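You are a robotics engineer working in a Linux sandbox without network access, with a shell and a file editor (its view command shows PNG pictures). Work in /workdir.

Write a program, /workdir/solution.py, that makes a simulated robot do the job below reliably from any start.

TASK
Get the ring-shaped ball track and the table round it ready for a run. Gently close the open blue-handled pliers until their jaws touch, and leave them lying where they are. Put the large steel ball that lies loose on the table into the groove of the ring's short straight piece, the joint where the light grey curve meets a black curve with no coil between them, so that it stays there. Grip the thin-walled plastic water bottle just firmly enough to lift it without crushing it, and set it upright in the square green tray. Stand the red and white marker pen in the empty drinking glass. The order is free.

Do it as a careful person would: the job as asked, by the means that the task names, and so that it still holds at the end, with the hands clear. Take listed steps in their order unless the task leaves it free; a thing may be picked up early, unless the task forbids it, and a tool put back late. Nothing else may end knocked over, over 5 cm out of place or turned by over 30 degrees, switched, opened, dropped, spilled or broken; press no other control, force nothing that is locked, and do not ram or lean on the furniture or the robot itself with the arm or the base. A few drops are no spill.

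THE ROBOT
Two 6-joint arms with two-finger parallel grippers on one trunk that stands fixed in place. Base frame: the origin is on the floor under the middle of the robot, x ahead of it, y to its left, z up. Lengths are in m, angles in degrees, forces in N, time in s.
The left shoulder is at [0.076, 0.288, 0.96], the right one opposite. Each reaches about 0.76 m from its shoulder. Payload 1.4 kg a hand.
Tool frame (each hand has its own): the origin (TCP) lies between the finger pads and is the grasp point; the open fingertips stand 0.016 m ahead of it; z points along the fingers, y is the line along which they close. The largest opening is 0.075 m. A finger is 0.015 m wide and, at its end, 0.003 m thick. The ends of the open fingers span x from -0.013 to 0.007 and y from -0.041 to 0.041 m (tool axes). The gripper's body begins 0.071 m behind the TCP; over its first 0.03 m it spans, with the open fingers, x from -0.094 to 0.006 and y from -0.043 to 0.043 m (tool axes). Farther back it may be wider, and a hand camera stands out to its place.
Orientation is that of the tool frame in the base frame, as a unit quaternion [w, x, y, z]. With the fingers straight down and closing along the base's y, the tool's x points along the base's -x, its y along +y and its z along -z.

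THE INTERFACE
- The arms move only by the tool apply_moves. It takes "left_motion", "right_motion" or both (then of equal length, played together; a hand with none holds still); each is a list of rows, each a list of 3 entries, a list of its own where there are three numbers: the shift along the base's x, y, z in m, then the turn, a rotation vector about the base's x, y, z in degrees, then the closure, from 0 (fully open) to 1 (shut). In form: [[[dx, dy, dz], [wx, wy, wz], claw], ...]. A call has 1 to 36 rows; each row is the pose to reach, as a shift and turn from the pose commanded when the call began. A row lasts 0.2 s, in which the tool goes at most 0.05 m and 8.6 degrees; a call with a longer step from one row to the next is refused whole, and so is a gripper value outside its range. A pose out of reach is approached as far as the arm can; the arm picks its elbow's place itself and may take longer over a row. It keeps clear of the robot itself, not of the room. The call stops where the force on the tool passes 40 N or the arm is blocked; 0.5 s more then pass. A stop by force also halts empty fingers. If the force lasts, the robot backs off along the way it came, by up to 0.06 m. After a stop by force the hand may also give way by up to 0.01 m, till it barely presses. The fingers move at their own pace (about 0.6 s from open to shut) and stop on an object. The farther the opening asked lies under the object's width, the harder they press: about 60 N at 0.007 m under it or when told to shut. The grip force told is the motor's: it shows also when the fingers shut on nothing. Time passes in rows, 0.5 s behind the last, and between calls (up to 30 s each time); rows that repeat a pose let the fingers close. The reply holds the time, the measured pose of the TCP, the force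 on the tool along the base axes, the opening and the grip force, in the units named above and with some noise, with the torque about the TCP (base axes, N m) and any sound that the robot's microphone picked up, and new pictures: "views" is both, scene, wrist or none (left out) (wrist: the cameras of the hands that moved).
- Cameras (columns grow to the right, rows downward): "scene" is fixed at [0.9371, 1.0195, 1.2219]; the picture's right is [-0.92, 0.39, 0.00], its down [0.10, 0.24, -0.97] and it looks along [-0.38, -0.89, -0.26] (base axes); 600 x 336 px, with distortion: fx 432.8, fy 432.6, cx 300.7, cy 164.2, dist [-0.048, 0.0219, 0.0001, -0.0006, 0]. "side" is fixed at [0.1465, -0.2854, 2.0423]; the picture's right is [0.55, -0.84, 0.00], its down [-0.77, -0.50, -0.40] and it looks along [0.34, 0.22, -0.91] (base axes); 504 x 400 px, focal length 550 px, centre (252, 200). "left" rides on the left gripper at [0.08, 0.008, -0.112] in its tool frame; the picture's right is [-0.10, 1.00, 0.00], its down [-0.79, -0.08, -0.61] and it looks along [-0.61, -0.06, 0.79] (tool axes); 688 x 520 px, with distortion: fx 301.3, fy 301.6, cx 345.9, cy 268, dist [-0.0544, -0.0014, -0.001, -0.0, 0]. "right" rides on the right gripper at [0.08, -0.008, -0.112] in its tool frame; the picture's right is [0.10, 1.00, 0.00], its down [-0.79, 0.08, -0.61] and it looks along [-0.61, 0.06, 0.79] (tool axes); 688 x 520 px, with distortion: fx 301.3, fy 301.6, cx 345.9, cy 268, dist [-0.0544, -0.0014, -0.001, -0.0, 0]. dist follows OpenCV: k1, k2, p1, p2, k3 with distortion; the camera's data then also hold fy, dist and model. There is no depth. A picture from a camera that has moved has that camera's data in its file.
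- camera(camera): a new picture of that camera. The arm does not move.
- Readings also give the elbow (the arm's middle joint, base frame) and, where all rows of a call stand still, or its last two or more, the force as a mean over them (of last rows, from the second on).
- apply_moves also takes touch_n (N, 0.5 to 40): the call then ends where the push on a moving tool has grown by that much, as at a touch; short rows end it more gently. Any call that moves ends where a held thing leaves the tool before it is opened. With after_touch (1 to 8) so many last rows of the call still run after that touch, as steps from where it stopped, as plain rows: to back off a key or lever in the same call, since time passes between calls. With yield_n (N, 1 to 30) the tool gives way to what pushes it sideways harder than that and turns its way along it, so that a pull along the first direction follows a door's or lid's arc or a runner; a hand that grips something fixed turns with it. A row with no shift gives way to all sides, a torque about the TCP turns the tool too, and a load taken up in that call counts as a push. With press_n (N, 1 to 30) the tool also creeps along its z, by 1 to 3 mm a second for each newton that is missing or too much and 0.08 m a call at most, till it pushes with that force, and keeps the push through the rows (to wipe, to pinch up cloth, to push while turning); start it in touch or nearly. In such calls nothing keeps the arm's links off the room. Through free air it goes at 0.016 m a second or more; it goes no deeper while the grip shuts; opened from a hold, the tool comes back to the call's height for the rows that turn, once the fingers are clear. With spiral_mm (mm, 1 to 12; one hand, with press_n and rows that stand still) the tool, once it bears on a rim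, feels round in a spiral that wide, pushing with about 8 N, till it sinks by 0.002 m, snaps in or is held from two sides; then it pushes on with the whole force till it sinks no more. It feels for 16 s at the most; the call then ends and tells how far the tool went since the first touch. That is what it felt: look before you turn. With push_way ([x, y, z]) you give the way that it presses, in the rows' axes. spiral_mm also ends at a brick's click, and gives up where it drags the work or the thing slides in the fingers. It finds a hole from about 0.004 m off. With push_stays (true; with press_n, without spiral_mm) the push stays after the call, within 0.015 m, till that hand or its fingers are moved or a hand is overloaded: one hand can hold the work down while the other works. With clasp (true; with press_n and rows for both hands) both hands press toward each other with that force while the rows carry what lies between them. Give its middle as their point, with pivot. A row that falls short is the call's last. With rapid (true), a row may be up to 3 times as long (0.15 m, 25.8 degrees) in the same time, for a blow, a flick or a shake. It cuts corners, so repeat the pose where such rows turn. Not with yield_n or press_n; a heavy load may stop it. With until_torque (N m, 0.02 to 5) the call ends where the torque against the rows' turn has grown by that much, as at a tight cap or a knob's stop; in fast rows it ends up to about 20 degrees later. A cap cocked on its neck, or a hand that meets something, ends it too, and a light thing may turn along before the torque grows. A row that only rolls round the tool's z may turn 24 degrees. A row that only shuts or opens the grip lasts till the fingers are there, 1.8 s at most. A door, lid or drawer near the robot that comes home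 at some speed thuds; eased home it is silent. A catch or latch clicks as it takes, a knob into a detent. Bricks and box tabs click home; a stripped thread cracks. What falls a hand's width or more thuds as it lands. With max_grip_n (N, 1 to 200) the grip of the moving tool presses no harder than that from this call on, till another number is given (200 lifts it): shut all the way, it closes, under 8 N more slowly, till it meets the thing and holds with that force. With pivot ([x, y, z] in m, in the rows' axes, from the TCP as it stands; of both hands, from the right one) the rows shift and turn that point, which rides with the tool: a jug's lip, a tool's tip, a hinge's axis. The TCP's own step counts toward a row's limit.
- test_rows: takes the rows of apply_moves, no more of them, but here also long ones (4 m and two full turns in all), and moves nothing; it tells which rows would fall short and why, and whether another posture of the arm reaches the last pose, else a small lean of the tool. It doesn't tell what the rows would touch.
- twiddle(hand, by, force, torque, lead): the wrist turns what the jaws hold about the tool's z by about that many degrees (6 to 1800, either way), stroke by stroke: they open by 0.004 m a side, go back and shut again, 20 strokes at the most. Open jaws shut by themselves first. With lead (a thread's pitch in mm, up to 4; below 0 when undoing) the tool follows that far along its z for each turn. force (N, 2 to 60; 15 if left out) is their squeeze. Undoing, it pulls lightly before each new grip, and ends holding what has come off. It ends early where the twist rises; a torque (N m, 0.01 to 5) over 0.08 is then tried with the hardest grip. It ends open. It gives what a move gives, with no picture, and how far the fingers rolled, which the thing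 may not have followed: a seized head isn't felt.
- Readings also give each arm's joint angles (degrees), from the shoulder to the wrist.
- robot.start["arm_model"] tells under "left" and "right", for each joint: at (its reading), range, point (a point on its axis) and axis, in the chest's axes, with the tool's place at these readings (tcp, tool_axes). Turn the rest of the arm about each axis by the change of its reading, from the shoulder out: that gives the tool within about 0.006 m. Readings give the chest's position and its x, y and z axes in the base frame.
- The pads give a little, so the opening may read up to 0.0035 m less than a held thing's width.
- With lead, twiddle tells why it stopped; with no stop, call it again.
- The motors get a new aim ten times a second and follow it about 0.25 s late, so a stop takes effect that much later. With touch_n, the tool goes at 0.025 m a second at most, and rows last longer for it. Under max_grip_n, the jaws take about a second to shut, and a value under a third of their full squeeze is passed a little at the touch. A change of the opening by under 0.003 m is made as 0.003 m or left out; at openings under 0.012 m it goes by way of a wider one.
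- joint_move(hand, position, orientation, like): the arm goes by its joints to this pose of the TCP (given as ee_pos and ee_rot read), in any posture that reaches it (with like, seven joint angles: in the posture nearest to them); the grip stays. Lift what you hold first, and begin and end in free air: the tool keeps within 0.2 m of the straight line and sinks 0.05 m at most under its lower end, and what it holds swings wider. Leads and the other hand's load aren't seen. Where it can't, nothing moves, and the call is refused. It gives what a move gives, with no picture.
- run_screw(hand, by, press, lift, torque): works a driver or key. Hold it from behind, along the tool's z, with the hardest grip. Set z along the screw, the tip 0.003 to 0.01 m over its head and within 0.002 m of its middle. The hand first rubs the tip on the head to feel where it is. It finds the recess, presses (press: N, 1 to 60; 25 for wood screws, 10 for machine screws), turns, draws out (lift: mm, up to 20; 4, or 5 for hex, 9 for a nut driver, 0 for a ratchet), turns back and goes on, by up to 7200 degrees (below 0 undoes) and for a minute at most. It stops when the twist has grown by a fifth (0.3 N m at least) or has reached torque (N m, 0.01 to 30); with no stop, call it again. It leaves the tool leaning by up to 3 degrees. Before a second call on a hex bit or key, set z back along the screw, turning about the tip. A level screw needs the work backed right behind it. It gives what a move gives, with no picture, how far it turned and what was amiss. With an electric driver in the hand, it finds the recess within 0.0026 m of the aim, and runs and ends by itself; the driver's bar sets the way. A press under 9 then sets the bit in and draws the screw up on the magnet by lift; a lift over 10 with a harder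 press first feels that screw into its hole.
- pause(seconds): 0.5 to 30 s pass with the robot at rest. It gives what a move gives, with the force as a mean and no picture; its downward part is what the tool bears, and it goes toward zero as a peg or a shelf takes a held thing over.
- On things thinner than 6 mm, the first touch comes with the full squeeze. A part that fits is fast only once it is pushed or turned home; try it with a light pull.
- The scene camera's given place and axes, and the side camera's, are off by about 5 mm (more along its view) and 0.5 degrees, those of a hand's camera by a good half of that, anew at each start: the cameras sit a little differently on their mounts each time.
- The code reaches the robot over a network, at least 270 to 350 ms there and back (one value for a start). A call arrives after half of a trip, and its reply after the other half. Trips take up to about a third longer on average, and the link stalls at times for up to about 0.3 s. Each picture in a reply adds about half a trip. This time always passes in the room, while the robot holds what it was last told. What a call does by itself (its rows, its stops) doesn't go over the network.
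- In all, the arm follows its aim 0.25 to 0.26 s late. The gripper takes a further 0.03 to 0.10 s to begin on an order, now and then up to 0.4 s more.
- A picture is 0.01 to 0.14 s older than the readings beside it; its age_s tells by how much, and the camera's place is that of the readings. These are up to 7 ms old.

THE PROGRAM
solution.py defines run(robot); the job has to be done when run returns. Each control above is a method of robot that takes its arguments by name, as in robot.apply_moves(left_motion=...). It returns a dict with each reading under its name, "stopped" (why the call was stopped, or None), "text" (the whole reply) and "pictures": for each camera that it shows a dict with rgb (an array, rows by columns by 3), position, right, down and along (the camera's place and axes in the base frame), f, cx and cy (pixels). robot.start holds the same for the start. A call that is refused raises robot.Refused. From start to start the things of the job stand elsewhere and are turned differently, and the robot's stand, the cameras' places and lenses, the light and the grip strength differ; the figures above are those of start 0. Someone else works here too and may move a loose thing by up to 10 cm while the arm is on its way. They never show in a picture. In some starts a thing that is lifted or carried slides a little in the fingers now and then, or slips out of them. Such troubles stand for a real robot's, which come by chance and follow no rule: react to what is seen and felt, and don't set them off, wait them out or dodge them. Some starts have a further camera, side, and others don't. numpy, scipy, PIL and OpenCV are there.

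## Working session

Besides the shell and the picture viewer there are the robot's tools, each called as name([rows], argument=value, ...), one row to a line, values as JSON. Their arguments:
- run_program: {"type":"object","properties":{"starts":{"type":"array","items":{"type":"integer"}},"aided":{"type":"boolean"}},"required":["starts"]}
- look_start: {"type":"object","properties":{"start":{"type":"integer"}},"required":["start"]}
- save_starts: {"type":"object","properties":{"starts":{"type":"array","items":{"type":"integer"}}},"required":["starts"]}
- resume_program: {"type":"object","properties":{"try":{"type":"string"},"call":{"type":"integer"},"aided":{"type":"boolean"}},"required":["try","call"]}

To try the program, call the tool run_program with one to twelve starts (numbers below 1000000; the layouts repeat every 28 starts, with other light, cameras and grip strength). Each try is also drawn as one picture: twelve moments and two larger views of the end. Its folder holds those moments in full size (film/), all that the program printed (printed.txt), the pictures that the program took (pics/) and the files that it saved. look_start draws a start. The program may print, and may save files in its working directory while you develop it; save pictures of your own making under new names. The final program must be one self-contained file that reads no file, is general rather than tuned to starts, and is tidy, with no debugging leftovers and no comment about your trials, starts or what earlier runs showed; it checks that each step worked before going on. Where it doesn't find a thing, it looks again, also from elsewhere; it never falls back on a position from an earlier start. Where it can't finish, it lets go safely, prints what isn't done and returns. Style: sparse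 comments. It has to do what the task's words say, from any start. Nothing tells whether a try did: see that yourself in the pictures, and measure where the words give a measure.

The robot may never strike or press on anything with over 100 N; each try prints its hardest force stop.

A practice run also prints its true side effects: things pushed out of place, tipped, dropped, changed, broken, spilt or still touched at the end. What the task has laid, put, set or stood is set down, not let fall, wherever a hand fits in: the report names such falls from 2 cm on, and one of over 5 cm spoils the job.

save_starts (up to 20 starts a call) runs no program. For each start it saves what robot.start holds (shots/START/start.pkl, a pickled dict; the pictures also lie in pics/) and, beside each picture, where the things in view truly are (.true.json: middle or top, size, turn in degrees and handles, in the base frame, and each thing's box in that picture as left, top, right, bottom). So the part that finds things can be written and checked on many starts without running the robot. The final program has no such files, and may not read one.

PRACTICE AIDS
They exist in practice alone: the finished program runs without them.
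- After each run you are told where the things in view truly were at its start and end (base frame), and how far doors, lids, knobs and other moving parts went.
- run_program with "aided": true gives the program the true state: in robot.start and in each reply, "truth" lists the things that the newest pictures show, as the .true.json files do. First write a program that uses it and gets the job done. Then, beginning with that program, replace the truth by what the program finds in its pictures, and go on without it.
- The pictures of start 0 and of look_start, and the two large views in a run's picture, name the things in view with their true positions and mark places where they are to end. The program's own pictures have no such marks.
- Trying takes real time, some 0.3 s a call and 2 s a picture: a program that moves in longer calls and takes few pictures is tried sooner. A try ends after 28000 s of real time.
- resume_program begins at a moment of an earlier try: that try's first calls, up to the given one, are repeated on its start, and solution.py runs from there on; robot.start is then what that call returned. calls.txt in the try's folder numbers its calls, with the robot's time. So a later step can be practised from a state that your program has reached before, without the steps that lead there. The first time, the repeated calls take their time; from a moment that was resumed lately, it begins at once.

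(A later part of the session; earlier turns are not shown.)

```bash
cd /workdir && ls && wc -l src/*.py && cat src/g_tasks.py
```

```text
dev
keep
pics
runs
shots
solution.py
src
start0
  160 src/a_kin.py
  293 src/b_cal.py
  291 src/c_see.py
   95 src/d_solids.py
  355 src/e_arm.py
  224 src/f_job.py
  385 src/g_tasks.py
 1803 total


# ---------------------------------------------------------------- the pliers

def pliers_shut(job):
    return "pliers" in job.things and job.things["pliers"].opening <= 2


def close_pliers(job):
    """Pinches the jaws: squeezing the slanted handles would drive the pliers out of their place."""
    pliers, arms = job.thing("pliers"), list(job.arms.values())
    around, tilt = grid((0, 180), range(-30, 45, 5)).T
    r = tool_axes(pliers.yaw + around, tilt)
    centre, width = pliers.point(0.024, 0, 0.005), 0.02
    costs = [rate_grips(arm, "pliers", centre, r, width) + np.abs(tilt) / 30 + around / 360 for arm in arms]
    hand, k = cheapest(costs, "reach the pliers")
    arm = arms[hand]
    come_down(arm, "pliers", centre, r[k], width)
    arm.open(0.0125, rows=8, max_grip_n=7)
    for gap in np.linspace(0.0095, 0.0055, 5):
        arm.open(gap)
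        arm.rest()
        if arm.grip > 3 and arm.gap < 0.0115:
            break
    arm.open(arm.gap + 0.016, rows=4)
    arm.back_out()


# ---------------------------------------------------------------- the ball

def ball_seated(job):
    return "seated ball" in job.things


def seat_ball(job):
    ball, ring, arms = job.thing("ball"), job.thing("ring"), list(job.arms.values())
    width = 2 * BALL_RADIUS
    around, tilt, lean = grid((0, 180), range(-20, 50, 5), (15, 20, 25, 30)).T
    # The groove opens toward the inside of the ring, and the hand leans the same way.
    over_groove = turn(2, ring.yaw) @ turn(0, -lean) @ tool_axes(around, tilt)
    mouth = ring.point(0.007, 0.002, 0.071)
    release = [arm.rate(mouth - 0.009 * over_groove[..., 2], over_groove, 0.04 * UP, width + 0.008, ["ring"])
               + np.abs(tilt) / 40 + np.abs(lean - 25) / 20 for arm in arms]
    heading, tilt, roll = grid(range(-90, 91, 15), range(0, 50, 5), range(-90, 91, 15)).T
    r = tool_axes(heading, tilt, roll)
    centre = ball.point(0, 0, BALL_RADIUS)
    costs = [rate_grips(arm, "ball", centre, r, width) + tilt / 30 + 5 * np.abs(r[:, 2, 1]) + np.abs(roll) / 300 + cost.min()
             for arm, cost in zip(arms, release)]
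    hand, k = cheapest(costs, "bring the ball to the groove")
    arm = arms[hand]
    pick_up(arm, "ball", centre, r[k], width)
    r = over_groove[release[hand].argmin()]
    p = mouth - r @ arm.load[0, :3]
    arm.approach(p + 0.04 * UP, r)
    arm.look()  # refits the arm's errors for this posture
    arm.reach(p + 0.008 * UP, r)
    arm.lower(p, r)
    arm.open(width + 0.008, rows=4)
    arm.rest()
    arm.back_out()


# ---------------------------------------------------------------- the bottle

BOTTLE_FORCE = 6
# Under the load, the hand flexes outward by about this much, which its motors do not read.
BOTTLE_FLEX = 0.008
# The robot gives up a command if a call ends with the hand farther than about this from it.
MOST_TRAIL = 0.075


def bottle_in_tray(job):
    bottle, tray = job.things.get("bottle"), job.things.get("tray")
    return bool(bottle and tray) and np.abs((bottle.at - tray.at) @ turn(2, tray.yaw)).max() < 0.03


def rate_in_tray(arm, p, r):
    return np.maximum(*(arm.rate(p, r, away, FULL_GAP, ["bottle"]) for away in (way_back(r), CARRY * UP)))


def plan_bottle(job):
    """The cost, the arm, and its poses at the bottle and at the tray."""
    bottle, tray = job.thing("bottle"), job.thing("tray")
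    heading, tilt, height, depth = grid(range(-90, 91, 5), (70, 75, 80, 85), (0.1, 0.112), (-0.008, 0, 0.005, 0.01)).T
    r = tool_axes(heading, tilt)
    p = bottle.at + height[:, None] * UP - depth[:, None] * r[..., 2]
    cost = 40 * (depth + 0.008) + 2 * (depth > 0.008) + np.abs(tilt - 80) / 20 + 20 * (height - 0.1)
    spin, plans = turn(2, np.arange(-90, 91, 5)), [(np.inf,)]
    for arm in job.arms.values():
        costs = arm.rate(p, r, way_back(r), FULL_GAP, ["bottle"]) + cost
        for k in np.argsort(costs)[:min(30, np.isfinite(costs).sum())]:
            p1, r1 = tray.at + spin @ (p[k] - bottle.at), spin @ r[k]
            total = costs[k] + rate_in_tray(arm, p1, r1) + norm(r1[..., 2] - r[k][:, 2]) / 2
            plans.append((total.min(), arm, p[k], r[k], p1[total.argmin()], r1[total.argmin()]))
    return min(plans, key=lambda plan: plan[0])


def bottle_shift(job, views):
    """How far the bottle stands from its known place, by where the rays to its lid meet; the first view counts most."""
    lid = job.thing("bottle").point(0, 0, LID_HEIGHT)
    firmness, pull = 0.01 * np.eye(3), np.zeros(3)
    for view, weight in zip(views, (1, 0.2)):
        ray = lid_ray(view, lid, 0.018)
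        if ray is not None:
            across = weight * (np.eye(3) - np.outer(ray, ray))
            firmness, pull = firmness + across, pull + across @ (view.at - lid)
        elif evidence([view], yellow, [lid[None, None]]).item() < 0 and job.doubt("bottle"):
            raise Failed("no bottle at the known place")
    return np.linalg.solve(firmness, pull) * [1, 1, 0]


def bottle_slid(arm, view):
    """Tells by its lid whether the bottle has slid down in the fingers, and notes how it sits now."""
    at, axes = arm.carried()
    lid = at + LID_HEIGHT * axes[:, 2]
    ray = lid_ray(view, lid, 0.04)
    if ray is None:
        return False
    across = UP - ray * ray[2]
    drop = (lid - view.at) @ across / across[2]
    if drop > 0.011:
        arm.held = arm.held[0] - drop * arm.held[1][:, 2], arm.held[1]
    return drop > 0.011


def grip_bottle(arm, p, r, radius, places, clear_of):
    """Closes the fingers on the bottle, while the other hand watches it and the places it is to go to."""
    job, watcher = arm.job, arm.other
    bottle = job.thing("bottle")
    arm.approach(p + way_back(r), r)
    watcher.aim([bottle.point(0, 0, BOTTLE_TOP + CARRY)] + places, 33, clear_of=clear_of)
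    shift = bottle_shift(job, [arm.look(), watcher.look()])
    bottle.at, p = bottle.at + shift, p + shift
    for share in (0.65, 0.3):
        arm.reach(p + share * way_back(r), r, within=0.002, pace=0.2)
        bottle_shift(job, [watcher.look()])
    arm.reach(p, r, within=0.002, pace=0.2)
    arm.squeeze(BOTTLE_FORCE)
    if not 2 * radius - 0.01 < arm.gap < 2 * radius + 0.006:
        raise Failed("the fingers missed the bottle")
    if job.slips["bottle"]:
        arm.squeeze(BOTTLE_FORCE + min(job.slips["bottle"], 3))
    arm.hold("bottle")
    arm.held[0][2] += BOTTLE_FLEX
    arm.way_out = None


def fetch_bottle(job):
    """Takes the bottle by its lid to where its body is easier to grip; False if there is no such place."""
    bottle, arms = job.thing("bottle"), list(job.arms.values())
    carrier = min(arms, key=lambda arm: norm(arm_base(arm.hand) - job.thing("tray").at))
    at, yaw, effort = free_places(job, "bottle", bottle)
    places, which = np.unique(at, axis=0, return_inverse=True)
    r = tool_axes(bearing(places - arm_base(carrier.hand)), 80)
    later = carrier.rate(places + 0.112 * UP, r, way_back(r), FULL_GAP, ["bottle"])[which.ravel()]
    good = later < np.min(later[effort < 0.01], initial=np.inf) - 1.5
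    heading, tilt, depth = grid(range(-90, 91, 5), range(60, 96, 5), (-0.004, 0.002, 0.008)).T
    r = tool_axes(heading, tilt)
    p = bottle.point(0, 0, LID_HEIGHT) - depth[:, None] * r[..., 2]
    costs = np.array([arm.rate(p, r, way_back(r), FULL_GAP, ["bottle"]) + np.abs(tilt - 85) / 30 + 60 * depth for arm in arms])
    if costs.min() == np.inf or not good.any():
        return False
    hand, k = cheapest(costs, "fetch the bottle")
    grip_bottle(arms[hand], p[k], r[k], LID_RADIUS, [bottle.at], [])
    put_down(arms[hand], at[good], yaw[good], (later + effort)[good])
    return True


def pose_in_tray(arm):
    p, r = arm.placing(arm.job.thing("tray").point(0, 0, 0.002), turn(2, np.arange(-180, 180, 5)))
    k, = cheapest(rate_in_tray(arm, p, r) + norm(r[..., 2] - arm.pose()[1][:, 2]) / 2, "reach the tray")
    return p[k], r[k]


def tray_moved(job, watcher, view):
    if tray_in_place(view, job.thing("tray")) or not job.doubt("tray"):
        return False
    job.find_again("tray", watcher)
    return True


def carry_watched(arm):
    """Brings the bottle down into the tray, looking at both on the way; returns the pose aimed at, if it got that far."""
    job, watcher, (p, r) = arm.job, arm.other, lifted_pose(arm)
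    arm.weight = BOTTLE_WEIGHT
    if p[2] - arm.pose()[0][2] > 0.01:
        arm.slide(p, r, 0.2)
    if bottle_slid(arm, watcher.look()):
        return None
    p, r = pose_in_tray(arm)
    arm.travel(arm.solve(p + CARRY * UP, r), pace=0.35, straight=True, safe=0.015)
    view = watcher.look()
    if bottle_slid(arm, view) or tray_moved(job, watcher, view):
        return None
    arm.reach(p + 0.028 * UP, r, within=0.003, pace=0.2)
    arm.lower(p, r, within=0.004, tries=2)
    arm.hand_over()
    return p, r


def carry_at_once(arm):
    view = arm.other.look()
    bottle_slid(arm, view)
    tray_moved(arm.job, arm.other, view)
    p, r = pose_in_tray(arm)
    arm.hop(arm.solve(*lifted_pose(arm)), p, r, CARRY, BOTTLE_WEIGHT)
    return p, r


def move_bottle(job):
    cost, *plan = plan_bottle(job)
    if cost > 3.5 and fetch_bottle(job):
        return
    cheapest([cost], "bring the bottle to the tray")
    (arm, p, r, p1, r1), tray = plan, job.thing("tray")
    way = arm.line(arm.solve(p + CARRY * UP, r), p1 + CARRY * UP, r1, 5)
    swept = arm.balls(way[slack(way) > 0], np.r_[PALM, moved(LOADS["bottle"], r.T @ (job.thing("bottle").at - p), r.T)])
    grip_bottle(arm, p, r, BOTTLE_RADIUS, [tray.point(0, 0, BOTTLE_TOP + CARRY), tray.at], [swept])
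    trail = norm(forward(arm.hand, arm.joints + BOTTLE_WEIGHT * arm.sag(arm.joints))[0] - arm.pose()[0])
    carry = carry_watched if trail < MOST_TRAIL else carry_at_once
    for _ in range(6):
        try:
            aim = carry(arm)
        except Blocked:
            aim, carry = None, carry_at_once
        arm.rest()
        if aim and arm.pose()[0][2] - aim[0][2] < 0.011 and norm((arm.pose()[0] - aim[0])[:2]) < 0.02:
            break
    else:
        raise Failed("the bottle does not come to stand in the tray")
    arm.open(rows=4)
    arm.rest()
    arm.slide(arm.pose()[0] + way_back(aim[1]), aim[1], 0.3)


# ---------------------------------------------------------------- the pen

PEN_WIDTH = 2 * PEN_RADIUS
PEN_FOOT = np.array([PEN_HALF, 0, PEN_RADIUS])


def pen_standing(job):
    return "standing pen" in job.things


def pen_grips(at, yaw, reach, pitch, lean):
    """The point to grip and the tool's axes, so far from the end that yaw points to."""
    centre = at + PEN_RADIUS * UP + np.asarray(PEN_HALF - reach)[..., None] * level(yaw)
    return centre, turn(2, yaw) @ turn(0, lean) @ tool_axes(180, pitch)


def in_glass(arm, foot, axes):
    """The best tool pose, its way out and its cost, for standing the pen on its foot (in the tool frame)."""
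    heading, ahead, aside = grid(range(-90, 91, 10), (-10, 0, 8, 15, 22), (-12, 0, 12)).T
    standing = turn(2, heading) @ turn(1, ahead) @ turn(0, aside)
    along, r = standing[..., 2], standing @ turn(2, 180) @ turn(1, 90) @ axes.T
    p = arm.job.thing("glass").point(0, 0, GLASS_FLOOR) - 0.04 * along * [1, 1, 0] - r @ foot
    away = 0.115 * unit(along + UP)
    costs = arm.rate(p, r, away, 0.04) + np.abs(ahead - 10) / 20 + np.abs(aside) / 15
    return (values[costs.argmin()] for values in (p, r, away, costs))


def rate_pen(arm, at, yaw, reach, pitch, lean=0):
    """Cost of taking the pen with each of these grips and standing it in the glass."""
    onward = np.zeros(len(yaw))
    for hold in np.unique(np.c_[reach, pitch], axis=0):
        axes = tool_axes(180, hold[1]).T
        *_, onward[(reach == hold[0]) & (pitch == hold[1])] = in_glass(arm, 0.01 * UP + hold[0] * axes[:, 0], axes)
    cost = rate_grips(arm, "pen", *pen_grips(at, yaw, reach, pitch, lean), PEN_WIDTH)
    return cost + onward + np.abs(pitch) / 40 + np.abs(lean) / 12 + 10 * (reach - 0.095)


def turn_pen(job, least):
    """Lays the pen down where it is easier to take by its end; False if no place makes it cost less than least."""
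    pen, arms = job.thing("pen"), list(job.arms.values())
    at, yaw, effort = free_places(job, "pen", pen)
    each = np.ones(len(yaw))
    later = np.min([rate_pen(arm, at, yaw + end, reach * each, pitch * each) for arm in arms for end in (0, 180)
                    for reach, pitch in ((0.108, 15), (0.108, 0), (0.12, -10), (0.12, -20))], 0)
    good = np.argsort(later + effort / 2)[:min(300, np.sum(later < least))]
    at, yaw, later = at[good], yaw[good], later[good] + effort[good] / 2
    end, reach, pitch, lean = grid((0, 180), (0.05, 0.068, 0.086), range(-45, 46, 15), range(-45, 46, 15)).T
    centre, r = pen_grips(pen.at, pen.yaw + end, reach, pitch, lean)
    costs = np.array([rate_grips(arm, "pen", centre, r, PEN_WIDTH) + np.abs(pitch) / 40 + np.abs(lean) / 20
                      + 20 * np.abs(reach - PEN_HALF) for arm in arms])
    totals = np.full(costs.shape, np.inf)
    for hand, k in zip(*np.unravel_index(np.argsort(costs, None)[:30], costs.shape)):
        there = pen_grips(at, yaw + end[k], reach[k], pitch[k], lean[k])
        totals[hand, k] = costs[hand, k] + np.min(later + rate_grips(arms[hand], "pen", *there, PEN_WIDTH), initial=np.inf)
    if totals.min() == np.inf:
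        return False
    hand, k = cheapest(totals, "turn the pen")
    pick_up(arms[hand], "pen", centre[k], r[k], PEN_WIDTH)
    put_down(arms[hand], at, yaw + end[k], later)
    return True


def pen_slid(arm, view):
    """Tells whether the pen has turned in the fingers by more than a picture's error, and notes how it sits now."""
    along, aside, angle = grid(np.linspace(-0.012, 0.024, 10), np.linspace(-0.009, 0.009, 7), range(-45, 46, 3)).T
    (at, axes), (p, r), spin = arm.held, arm.pose(), turn(1, angle)
    middles = np.einsum("nij,nj->ni", spin, at + PEN_RADIUS * axes[:, 2] + along[:, None] * axes[:, 0])
    lengthwise = spin @ axes[:, 0] @ r.T
    scores = pen_scores([view], p + middles @ r.T + aside[:, None] * unit(np.cross(lengthwise, p - view.at)), lengthwise)
    if scores.max() < max(0.3, scores[np.abs(angle) < 8].max() + 0.12):
        return False
    arm.held = spin[scores.argmax()] @ at, spin[scores.argmax()] @ axes
    return True


def stand_pen(job):
    pen, arms = job.thing("pen"), list(job.arms.values())
    end, reach, pitch, lean = grid((0, 180), (0.095, 0.108, 0.12), range(-30, 41, 10), range(-20, 21, 10)).T
    costs = np.array([rate_pen(arm, pen.at, pen.yaw + end, reach, pitch, lean) for arm in arms])
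    if costs.min() > 4 and turn_pen(job, costs.min() - 1.5):
        return
    hand, k = cheapest(costs, "bring the pen to the glass")
    arm, watcher = arms[hand], arms[hand].other
    pick_up(arm, "pen", *pen_grips(pen.at, pen.yaw + end[k], reach[k], pitch[k], lean[k]), PEN_WIDTH)
    for _ in range(4):
        glass = job.thing("glass")
        p, r, away, cost = in_glass(arm, arm.held[0] + arm.held[1] @ PEN_FOOT, arm.held[1])
        cheapest([cost], "reach the glass")
        arm.approach(p + away, r)
        rim = glass.at + np.c_[circle(GLASS_RADIUS, 3), np.full(3, GLASS_TOP)]
        watcher.aim(np.r_[rim, [glass.point(0, 0, 0.25)]], 48, clear_of=[arm.body(arm.solve(p, r))])
        arm.look()  # refits the arm's errors for this posture
        arm.reach(p + 0.95 * away, r, within=0.003)
        view = watcher.look(at_load=True)
        if pen_slid(arm, view):
            continue
        try:
            p, r = job.confirm("glass", view, p, r)
            break
        except Failed:
            job.find_again("glass", watcher)
    else:
        raise Failed("the pen does not come over the glass")
    arm.reach(p + 0.8 * away, r, within=0.003)
    arm.slide(p + 0.1 * away, r, 0.3)
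    arm.lower(p, r, within=0.003, tries=2)
    if arm.pose()[0][2] - p[2] > 0.035:
        raise Failed("the pen does not go into the glass")
    arm.open(0.045, rows=5)
    arm.rest()
    arm.back_out()
    if standing := find_standing_pen([watcher.look()], job.thing("glass")):
        job.things["standing pen"] = standing


# ---------------------------------------------------------------- the job

STEPS = {
    "close the pliers": (pliers_shut, close_pliers),
    "put the ball in the groove": (ball_seated, seat_ball),
    "set the bottle in the tray": (bottle_in_tray, move_bottle),
    "stand the pen in the glass": (pen_standing, stand_pen),
}
MOST_TRIES = 8


def undone(job):
    return [step for step, (done, _) in STEPS.items() if not done(job)]


def run(robot):
    job, tries, stuck = Job(robot), Counter(), Counter()
    try:
        job.calibrate()
        job.look_round()
        while steps := [step for step in undone(job) if tries[step] < MOST_TRIES and stuck[step] < 3]:
            # A step that finds no way waits for the others, which may clear one.
            step = min(steps, key=lambda step: stuck[step])
            tries[step] += 1
            try:
                STEPS[step][1](job)
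                go_back(job)
            except Failed as failure:
                print(f"{step}: {failure}")
                stuck[step] += isinstance(failure, NoWay)
                let_go(job)
            job.look_round()
    except Failed as failure:
        print(f"giving up: {failure}")
    print("not done: " + ", ".join(undone(job)) if undone(job) else "all done")
```

```bash
cd /workdir && cat src/e_arm.py && cat dev/build.sh dev/guard.py dev/y6.py dev/z6.py dev/z7.py dev/t_pl.py dev/t_bg.py
```

```text
# ---------------------------------------------------------------- moving the arms

FULL_GAP = 0.075
PARK = [-20, 0, 92, 76, 0, 0]
BENT_ELBOW = 45
# How far a joint's command has to lead it, going down and going up (degrees); refined as the arm moves.
USUAL_LEAD = np.array([[-0.2, -0.9, -0.9, -0.4, -0.3, -0.25], [0.2, 0.7, 0.3, 0.7, 0.3, 0.25]])
GIVE = np.array([0.72, 0.72, 0.72, 5, 5, 5])  # degrees per N m


def slack(q):
    """Degrees to the nearest joint limit; below 0 where out of reach."""
    return np.nan_to_num(np.minimum(q - LOWER, UPPER - q).min(-1), nan=-99)


def eased(hand, path, pace=1.0, rows=None):
    """The path as lists of rows, one for each call, that start and end slowly; in one call if rows is given."""
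    p, r = forward(hand, path)
    turned = np.degrees(norm(rotvec(r[1:] @ inverted(r[:-1]))))
    steps = np.max([norm(np.diff(p, axis=0)) / 0.042, turned / 6.5, np.abs(np.diff(path, axis=0)).max(1) / 8], 0)
    progress = np.r_[0, np.cumsum(steps / pace + 1e-6)]
    calls = 1 if rows else int(np.ceil(progress[-1] / 16))
    t = np.linspace(0, 1, (rows or int(1.5 * progress[-1] / calls) + 2) + 1)[1:]
    marks = (np.arange(calls)[:, None] + t * t * (3 - 2 * t)) * progress[-1] / calls
    return np.stack([np.interp(marks, progress, joint) for joint in path.T], -1)


class Arm:
    def __init__(self, job, hand):
        self.job, self.hand = job, hand
        self.errors = ARM_USUAL
        self.command = self.joints
        self.leads = USUAL_LEAD.copy()
        self.last_way = np.zeros(6)
        self.closure = 0.0
        self.holding, self.weight, self.held_gap = None, 0.0, 0.0
        self.held = np.zeros(3), np.eye(3)
        self.picked = self.way_out = None
        self.stopped_at = []

    @property
    def joints(self):
        return from_reading(self.hand, self.job.reading[self.hand + "_joint angles"])

    @property
    def gap(self):
        return self.job.reading[self.hand + "_finger_gap"]

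    @property
    def grip(self):
        return self.job.reading[self.hand + "_grip_force"]

    @property
    def load(self):
        return moved(LOADS[self.holding], *self.held)

    @property
    def other(self):
        return self.job.arms[HANDS[self.hand == "left"]]

    def pose(self, q=None):
        return true_pose(self.hand, self.errors, self.joints if q is None else q)

    def solve(self, p, r):
        q = inverse(self.hand, p - base_shift(self.hand, self.errors), r)
        return q - joint_error(self.errors, q - self.errors[:6])

    def sag(self, q):
        """How far the command has to lead the joints for each newton that hangs on the tool."""
        rise = forward(self.hand, q[..., None, :] + 0.01 * np.eye(6))[0][..., 2] - forward(self.hand, q)[0][..., 2:]
        return GIVE * np.degrees(rise / 0.01)

    def lead(self):
        return self.command - self.joints - self.weight * self.sag(self.joints)

    def friction(self, change):
        return np.where(change > 0, self.leads[1], self.leads[0])

    def balls(self, q, on_tool):
        shift = base_shift(self.hand, self.errors)
        parts = zip((UPPER_ARM_BALLS, FOREARM_BALLS, WRIST_BALLS, on_tool), links(self.hand, q + joint_error(self.errors, q)))
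        return np.concatenate([moved(balls, p + shift, r) for balls, (p, r) in parts], -2)

    def body(self, q=None):
        return self.balls(self.joints if q is None else q, np.r_[PALM, finger_balls(self.gap), self.load])

    def obstacles(self, but=()):
        return self.job.solids(but) + [balls_solid(self.other.body() + [0, 0, 0, 0.01])]

    def line(self, start, p, r, steps=20):
        p0, r0 = self.pose(start)
        share = np.linspace(0, 1, steps)[:, None]
        return self.solve(p0 + share * (p - p0), rotmat(share * rotvec(r @ r0.T)) @ r0)

    def strain(self, q):
        """Cost of postures: with a straight elbow or a wide swing, the joints' friction reads as a large force."""
        cost = 4 * ramp(q[..., 2], 70, 25) ** 2 + 2 * ramp(np.abs(q[..., 4]), 45, 75) ** 2
        return cost + sum(3 * ramp(np.abs(q - bad).max(-1), 20, 5) for bad in self.stopped_at)

    def rate(self, p, r, away, gap, touched=()):
        """Cost of going straight from p + away to each pose; the fingers alone may come near what is touched."""
        q = self.solve(p + np.linspace(0, 1, 4)[:, None, None] * away, r)
        margin = slack(q).min(0)
        able, room = margin > 3, np.full(len(p), -1.0)
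        if able.any():
            fingers = moved(finger_balls(gap), *self.pose(q[:, able]))
            solids = self.obstacles(but=("table",) + tuple(touched))
            room[able] = np.minimum(clearance(fingers, solids) + 0.003,
                                    clearance(self.balls(q[:, able], PALM), self.obstacles())).min(0)
        cost = 3 * ramp(room, 0.025, 0.005) ** 2 + ramp(margin, 15, 3) ** 2 + self.strain(q).max(0)
        return np.where(room > 0.005, cost, np.inf)

    def route(self, goal, start=None, straight=False, safe=0.03):
        """Legs of a clear way to the goal posture; straight legs keep a load upright."""
        start = self.joints if start is None else start
        if min(slack(start), slack(goal)) < -3:
            raise NoWay(f"out of the {self.hand} arm's reach")
        random = np.random.default_rng(0)
        for count, spreads in [(150, [0.3, 1])] + 5 * [(25, [1, 1.4])]:
            share, spread = random.choice([0, 0.25, 0.5, 0.75, 1], (count, 1)), random.choice(spreads, (count, 1))
            if straight:
                (p0, p1), (r0, r1) = self.pose(np.array([start, goal]))
                aside = spread * np.c_[random.normal(0, 0.07, (count, 2)), random.uniform(0, 0.16, count)]
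                vias = self.solve(p0 + share * (p1 - p0) + aside,
                                  turn(2, random.normal(0, 8, count)) @ rotmat(share * rotvec(r1 @ r0.T)) @ r0)
            else:
                vias = start + share * (goal - start) + spread * random.normal([0, -15, 0, -5, 0, 0], 18, (count, 6))
            vias = vias[(slack(vias) > 3) & (vias[:, 2] > min(BENT_ELBOW, start[2], goal[2]))]
            if legs := self.connect(np.r_[[start, goal], vias], straight, safe):
                return legs
        raise NoWay(f"no clear way for the {self.hand} arm")

    def connect(self, nodes, straight, safe):
        """Legs of a short way from the first posture to the second, by way of the others; a leg is checked when needed."""
        solids = self.obstacles()
        room = clearance(self.body(nodes), solids)
        keep = (room > 0.6 * safe) | (np.arange(len(nodes)) < 2)
        nodes, room = nodes[keep], room[keep]
        marks = moved(grid([0, 0.08], [0], [0, -0.2], [0]), *self.pose(nodes))
        lengths = norm(marks[:, None] - marks).max(-1) + 0.0005 * np.abs(nodes[:, None] - nodes).max(-1)
        costs, legs, share = lengths + 0.05, {}, np.linspace(0, 1, 24)
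        for _ in range(200):
            before, chain = dijkstra(costs, indices=1, return_predecessors=True)[1], [0]
            if before[0] < 0:
                break
            while chain[-1] != 1:
                chain.append(before[chain[-1]])
            pairs = list(zip(chain, chain[1:]))
            if all(pair in legs for pair in pairs):
                return [legs[pair] for pair in pairs]
            for i, j in (pair for pair in pairs if pair not in legs):
                leg = self.line(nodes[i], *self.pose(nodes[j]), 24) if straight else np.linspace(nodes[i], nodes[j], 24)
                legs[i, j], legs[j, i], cost = leg, leg[::-1], np.inf
                if slack(leg[1:]).min() > -1:
                    free = clearance(self.body(leg), solids)
                    wanted = np.minimum(room[i] + 0.2 * share * lengths[i, j], room[j] + 0.2 * (1 - share) * lengths[i, j])
                    if free.min() > min(0.01, room[i] - 0.002, room[j] - 0.002):
                        cost = costs[i, j] + 30 * max(0, np.max(np.minimum(wanted, safe) - free))
                costs[i, j] = costs[j, i] = cost
        return None

    def send(self, commands, closures=None, **options):
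        p0, r0 = forward(self.hand, self.command)
        p, r = forward(self.hand, commands)
        closures = np.broadcast_to(self.closure if closures is None else closures, len(commands))
        rows = zip((p - p0).tolist(), np.degrees(rotvec(r @ r0.T)).tolist(), closures.tolist())
        stopped = self.job.call("apply_moves", **{self.hand + "_motion": [list(row) for row in rows]}, **options)["stopped"]
        lost, blocked = "left the tool" in str(stopped), "blocked" in str(stopped)
        self.command = self.joints if stopped else commands[-1]
        if stopped:
            self.last_way = np.zeros(6)
        if self.holding and (lost or self.gap < self.held_gap - 0.005):
            name, (p, r) = self.holding, self.pose()
            self.unload()
            self.job.slips[name] += 1
            self.way_out = p - 0.07 * r[:, 2], r
            raise Failed(f"the {name} slipped out")
        if blocked and self.weight:  # the arm has sagged since the stop
            self.command = commands[-1] - self.weight * self.sag(self.joints) - self.friction(commands[-1] - commands[0])
            raise Blocked(f"the {self.hand} arm {stopped}")
        arrived = blocked and norm(forward(self.hand, self.joints)[0] - p[-1]) < 0.03
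        if stopped and not lost and not arrived:
            self.stopped_at.append(self.joints)
            raise Failed(f"the {self.hand} arm {stopped}")

    def follow(self, path, pace=1.0, kick=1.0):
        """Plays a path of postures, easing in and out, with the command leading the joints by their friction."""
        if slack(path[1:]).min() < -3:
            raise Failed(f"out of the {self.hand} arm's reach")
        lead, path = self.lead(), np.r_[[self.joints], path[1:]]
        change = path[-1] - path[len(path) // 2 - 1]
        way = np.sign(change) * (np.abs(change) > 0.04)
        anew = (way != 0) & ((way != self.last_way) | (np.abs(change) > 3))
        path = path + self.weight * self.sag(path) + lead
        path += kick * anew * (self.friction(way) - lead) * ramp(np.linspace(0, 1, len(path)), 0, 0.4)[:, None]
        for commands in eased(self.hand, path, pace):
            self.send(commands)
        self.last_way = np.where(way != 0, way, self.last_way)
        return way * (np.abs(change) > 1)

    def glide(self, path, pace=1.0):
        """Follows a path through free air; an empty hand learns the joints' friction from it."""
        way = self.follow(path, pace) * (self.holding is None)
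        for row, sign in enumerate((-1, 1)):
            self.leads[row] += 0.5 * (way == sign) * (np.clip(self.lead(), -2.5, 2.5) - self.leads[row])

    def travel(self, goal, pace=1.0, **options):
        if not np.allclose(goal, self.joints, 0, 1.5):
            for leg in self.route(goal, **options):
                self.glide(leg, pace)

    def approach(self, p, r, **options):
        """Goes to a pose in free air, to which the hand returns when it backs out."""
        self.way_out = None
        self.travel(self.solve(p, r), **options)
        self.way_out = p, r

    def back_out(self):
        way_out, self.way_out = self.way_out, None
        if way_out:
            self.slide(*way_out, 0.3)

    def hold(self, name):
        """Notes how a thing that the fingers have closed on, and so centred, sits in the hand."""
        self.holding, self.held_gap, self.picked = name, self.gap, self.job.things.pop(name)
        p, r = self.pose()
        self.held = r.T @ (self.picked.at - p), r.T @ turn(2, self.picked.yaw)
        self.held[0][1] -= self.load[:, 1].mean()

    def carried(self):
        p, r = self.pose()
        return p + r @ self.held[0], r @ self.held[1]

    def placing(self, at, axes):
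        """Tool poses that give the held thing these poses."""
        r = axes @ self.held[1].T
        return at - r @ self.held[0], r

    def unload(self):
        if self.holding:
            at, axes = self.carried()
            self.job.things[self.holding] = Thing(np.r_[at[:2], self.job.calibration.table], bearing(axes[:, 0]))
        self.holding, self.weight = None, 0.0

    def hand_over(self):
        """Leaves the weight to what the held thing stands on."""
        weight, self.weight = self.weight, 0.0
        self.send(np.linspace(self.command, self.command - weight * self.sag(self.joints), 13)[1:])

    def hop(self, lifted, p, r, height, weight):
        """Lifts a load, carries it over, brings it down and leaves its weight to the ground, all in one call."""
        over = self.solve(p + height * UP, r)
        legs = self.route(over, start=lifted, straight=True, safe=0.015)
        path = np.concatenate([[self.joints, lifted]] + [leg[1:] for leg in legs] + [self.line(over, p, r, 4)[1:]])
        commands = path[1:] + self.friction(np.diff(path, axis=0))
        commands = np.r_[[self.command], commands + weight * self.sag(path[1:]), commands[-1:]]
        self.weight, self.last_way = 0.0, np.zeros(6)
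        self.send(eased(self.hand, commands, rows=36)[0])

    def slide(self, p, r, pace=0.4):
        self.follow(self.line(self.joints, p, r), pace)

    def reach(self, p, r, within=0.0015, pace=0.4):
        """Goes straight to a pose, and corrects what friction leaves over."""
        self.slide(p, r, pace)
        for n in range(6):
            self.rest()
            if norm(self.pose()[0] - p) < within * (1 + n / 4):
                break
            self.follow(self.line(self.joints, p, r, 4), 0.3, kick=0.85 ** (n + 1))

    def lower(self, p, r, within=0.0012, tries=4):
        """Comes down to a pose at which something may touch, without forcing it."""
        for n in range(tries):
            self.follow(self.line(self.joints, p, r, 8), 0.15, kick=1.0 if n == 0 else 0.5)
            self.rest()
            if self.pose()[0][2] - p[2] < within:
                break

    def rest(self):
        for _ in range(5):
            before = np.array(self.job.reading[self.hand + "_ee_pos"])
            if norm(self.job.call("pause", seconds=0.5)[self.hand + "_ee_pos"] - before) < 0.0006:
                break

    def park(self):
        q = mirrored(self.hand, PARK)
        if self.job.calibration:
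            self.errors = self.job.calibration.errors[self.hand]
            self.travel(q)
        else:
            self.glide(np.linspace(self.joints, q, 24))
        p, r = forward(self.hand, q)
        x, y, z, w = Rotation.from_matrix(r).as_quat().tolist()
        self.job.call("joint_move", hand=self.hand, position=p.tolist(), orientation=[w, x, y, z], like=to_reading(self.hand, q))
        self.command = q
        if self.closure:
            self.open()

    def open(self, gap=FULL_GAP, rows=2, **options):
        if self.weight:
            self.hand_over()
        self.unload()
        self.closure = max(0.0, 1 - gap / FULL_GAP)
        closures = np.linspace(1 - self.gap / FULL_GAP, self.closure, rows + 1)[1:]
        self.send(np.tile(self.command, (rows, 1)), np.clip(closures, 0, 1), **options)

    def squeeze(self, force):
        self.closure = 1.0
        for _ in range(6):
            before = self.gap
            self.send(np.tile(self.command, (4, 1)), max_grip_n=force)
            if abs(before - self.gap) < 0.0005:
                break

    def look(self, at_load=False, refit=True):
        """A picture; unless it is meant to show what the other hand holds, that counts as hiding the scene."""
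        self.rest()
        picture = self.job.robot.camera(camera=self.hand)["pictures"][self.hand]
        other = self.other.body()
        view = View(self.hand, picture, self.job.reading, other[:len(other) - at_load * len(self.other.load)])
        view.place(self.errors)
        if refit and self.job.calibration:
            self.job.calibration.locate(view)
            self.errors = view.errors
        return view

    def aim(self, points, elevation, unlike=(), clear_of=()):
        """Takes the camera to where it sees all the points, from a side unlike that of the given views."""
        points = np.array(points)
        target = points.mean(0)
        heading, tilt, roll, distance = grid(range(0, 360, 20), range(5, 70, 12), range(0, 360, 30), (0.25, 0.32, 0.42, 0.55)).T
        r = tool_axes(heading, tilt, roll)
        eyes = target - distance[:, None] * (r @ unit(np.array([-0.27, 0, 1])))
        q = self.solve(eyes - r @ CAMERA_AT[self.hand], r)
        q, eyes, r = (values[(slack(q) > 5) & (q[:, 2] > BENT_ELBOW)] for values in (q, eyes, r))
        rays = unit(points - eyes[:, None])
        seen = rays @ r
        off_picture = ramp(np.abs(seen[..., 0] + 0.26), 0.2, 0.32) + ramp(np.abs(seen[..., 1]), 0.45, 0.65)
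        sights = np.linspace(eyes[:, None], points - 0.05 * rays, 10, axis=2)
        in_the_way = [balls_solid(balls.reshape(-1, 4)) for balls in clear_of]
        opaque = in_the_way + self.job.solids(but=set(self.job.things) - {"bottle"} | {"table"})
        in_sight = np.min([solid(sights).min(-1) for solid in opaque + [balls_solid(self.other.body())]], 0)
        cost = np.mean(9 * off_picture + 5 * ramp(in_sight, 0.025, -0.005), 1) + 2 * norm(eyes - target)
        cost += ((np.degrees(np.arcsin(unit(eyes - target)[:, 2])) - elevation) / 15) ** 2
        cost += 0.002 * np.abs(q - self.joints).max(-1) + self.strain(q)
        for view in unlike:
            cost += 2 * ramp(norm(unit(eyes - target) - unit(view.at - target)), 0.6, 0)
        solids = self.obstacles() + in_the_way
        for k in np.argsort(cost):
            if clearance(self.body(q[k]), solids) > 0.04:
                return self.travel(q[k])
        raise NoWay(f"no viewpoint for the {self.hand} camera")
#!/bin/bash
# usage: dev/build.sh dev/main.py
cd /workdir; cat src/*.py dev/rec.py "$@" dev/guard.py > solution.py; python3 -c "import ast;ast.parse(open('/workdir/solution.py').read())" && echo built

_run=run
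def run(robot):
    import signal, faulthandler
    def boom(*a): raise TimeoutError('watchdog')
    try:
        signal.signal(signal.SIGALRM,boom); signal.alarm(WATCHDOG)
    except Exception as e: print('no alarm',e)
    try: faulthandler.dump_traceback_later(WATCHDOG+60,exit=True)
    except Exception as e: print('no faulthandler',e)
    try: _run(robot)
    finally:
        try: signal.alarm(0); faulthandler.cancel_dump_traceback_later()
        except Exception: pass
WATCHDOG=4200
_main=run
def run(robot):
    import traceback
    b=Rec(robot); notes=[]; pr=print
    def note(*a): notes.append((len(b.log),' '.join(map(str,a))))
    globals()['print']=lambda *a:(note(*a),pr(len(b.log),*a))
    def wrap(o,name,after):
        f=getattr(o,name)
        def g(s,*a,**k):
            b.tag={'calibrate':'view','look_round':'round'}[name]; f(s,*a,**k); after(s)
        setattr(o,name,g)
    def cal(job):
        C=job.calibration; note('support',round(C.support),'table',round(C.table,4),[np.round(C.errors[h][:6],1).tolist() for h in HANDS])
        pickle.dump((C.errors,C.table,[(v.at,v.axes) for v in C.views]),open('cal.pkl','wb'))
    rounds=[]
    def rnd(job):
        note('round',{k[:8]:round(float(t.score),2) for k,t in job.things.items()},'open',job.things.get('pliers',Thing(0)).opening)
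        rounds.append((len(b.log),{k:dict(vars(t),at=t.at.copy()) for k,t in job.things.items()}))
    wrap(Job,'calibrate',cal); wrap(Job,'look_round',rnd)
    for step,(done,do) in list(STEPS.items()):
        def g(job,do=do):
            b.tag=do.__name__; note('>',b.tag); do(job)
        STEPS[step]=(done,g)
    for name in ('bottle_slid','pen_slid','tray_in_place','turn_pen','fetch_bottle'):
        def g(*a,f=globals()[name],name=name):
            out=f(*a)
            if bool(out)!=(name=='tray_in_place'): print('  ',name,out)
            return out
        globals()[name]=g
    fa=Job.find_again
    def g(s,name,w): fa(s,name,w); print('   found again',name)
    Job.find_again=g
    db=Job.doubt
    def g3(s,name): out=db(s,name); print('   doubt',name,out); return out
    Job.doubt=g3
    lk=Arm.look; poses=[]
    def g2(s,*a,**k):
        v=lk(s,*a,**k)
        if s.job.calibration: poses.append((len(b.log)-1,v.at,v.axes,v.errors,getattr(v,'support',-1),v.in_front))
        return v
    Arm.look=g2
    fc=find_close
    def g4(name,view,old):
        new=fc(name,view,old)
        note('   close',name,*((round(new.score,2),np.round((new.at-old.at)[:2]*1e3,1),round(new.yaw-old.yaw,1)) if new else ('none',))); return new
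    globals()['find_close']=g4
    try: _main(b)
    except BaseException: traceback.print_exc()
    finally:
        pr('stops',[(k,d['stopped'].split(': ')[1][4:16]) for k,d in enumerate(b.log) if d.get('stopped')])
        b.save(); pickle.dump(dict(notes=notes,rounds=rounds,poses=poses),open('notes.pkl','wb')); pr('t',b.last.get('time'))

for k in list(STEPS):
    if 'ball' not in k: del STEPS[k]
MOST_TRIES=2
def _rel(job):
    T={t['name']:t for t in job.reading.get('truth') or []}
    if 'large steel ball' not in T or 'straight track groove' not in T: return None
    b,g=T['large steel ball'],T['straight track groove']; c=T.get('speckled track curve',{}).get('centre',[0,0])
    return 'ball',np.round((np.array(b['centre'])-g['top'])@turn(2,g['yaw'])*1e3).astype(int).tolist(),'g',g['top'][:2],g['yaw'],'c',c[:2]
_push=Arm.push
def push(s,f):
    if f==TOUCH: p,r=s.pose(); print('  tilt',round(np.degrees(np.arccos(-r[2,2]))),'gap',s.gap,*(_rel(s.job) or []))
    p0=s.pose()[0]; h=_push(s,f); print('  push',f,round((h-p0[2])*1e3,1),np.round((s.pose()[0]-p0)[:2]*1e3,1),*(_rel(s.job) or [])); return h
Arm.push=push
_search=search
def search(patterns,views,centre,reach,step,*a,**k):
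    t=_search(patterns,views,centre,reach,step,*a,**k)
    if step==.0005: print('  mouth',round(t.score,2),np.round((t.at-centre)[:2]*1e3,1))
    return t

import os
WATCHDOG=900
_X={569:7,532:9,500:11,597:13,509:15,494:17}
def seat_only(robot):
    pass
    job=Job(robot); job.calibrate(); job.look_round()
    global ALONG
    ALONG=_X[min(_X,key=lambda k:abs(k-1e3*job.thing('ball').at[0]))]/1e3 if 0 else int.from_bytes(os.urandom(1),'big')/255*.011+.007
    print('along',round(ALONG*1e3,1))
    seat_ball(job); arm=job.arms['left']; arm.look(); job.call('pause',seconds=5); arm.look()
    T={t['name']:t for t in job.reading.get('truth') or []}
    b,g=T['large steel ball'],T['straight track groove']
    print('ball',np.round((np.array(b['centre'])-g['top'])@turn(2,g['yaw'])*1e3,1))
    go_back(job)
def run(robot):
    b=Rec(robot)
    try: seat_only(b)
    finally: b.save()
import pickle,glob,numpy as np,sys
for f in sorted(g for p in sys.argv[1:] for g in glob.glob(f'/workdir/runs/{p}*/log.pkl')):
    L=pickle.load(open(f,'rb')); o=[]
    for k,d in enumerate(L):
        if d['tag']!='close_pliers': continue
        h=next((x for x in('left','right') if x+'_motion' in d['args']),None)
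        if h: H=h; c=d['args'][h+'_motion'][-1][2]
        else: continue
        if c>.8:
            e=L[k+1] if L[k+1]['call']=='pause' else d
            a=[t['now'] for t in e.get('truth',[]) if t['name']=='pliers handle']
            o.append('%.1f:%.1f/%.0f>%.1f/%.0f@%s'%(75*(1-c),1e3*d[h+'_finger_gap'],d[h+'_grip_force'],1e3*e[h+'_finger_gap'],e[h+'_grip_force'],a and round(a[0])))
    print(f.split('/')[-2][4:],H[0],*o)
import pickle,glob,numpy as np,sys
for f in sorted(g for p in sys.argv[1:] for g in glob.glob(f'/workdir/runs/{p}*/log.pkl')):
    L=pickle.load(open(f,'rb')); o=[]; H=None
    for k,d in enumerate(L):
        if d['tag']!='move_bottle': continue
        h=next((x for x in('left','right') if x+'_motion' in d['args']),None)
        if h and d['args'][h+'_motion'][-1][2]==1:
            o.append('%s%.1f/%.1f'%('S' if 'max_grip_n' in d['args'] else '',1e3*d[h+'_finger_gap'],d[h+'_grip_force']))
        elif h and o and o[-1]!='|': o.append('|') if d[h+'_finger_gap']>.07 and 0 else 0
    print(f.split('/')[-2][9:],*o[:14])
```

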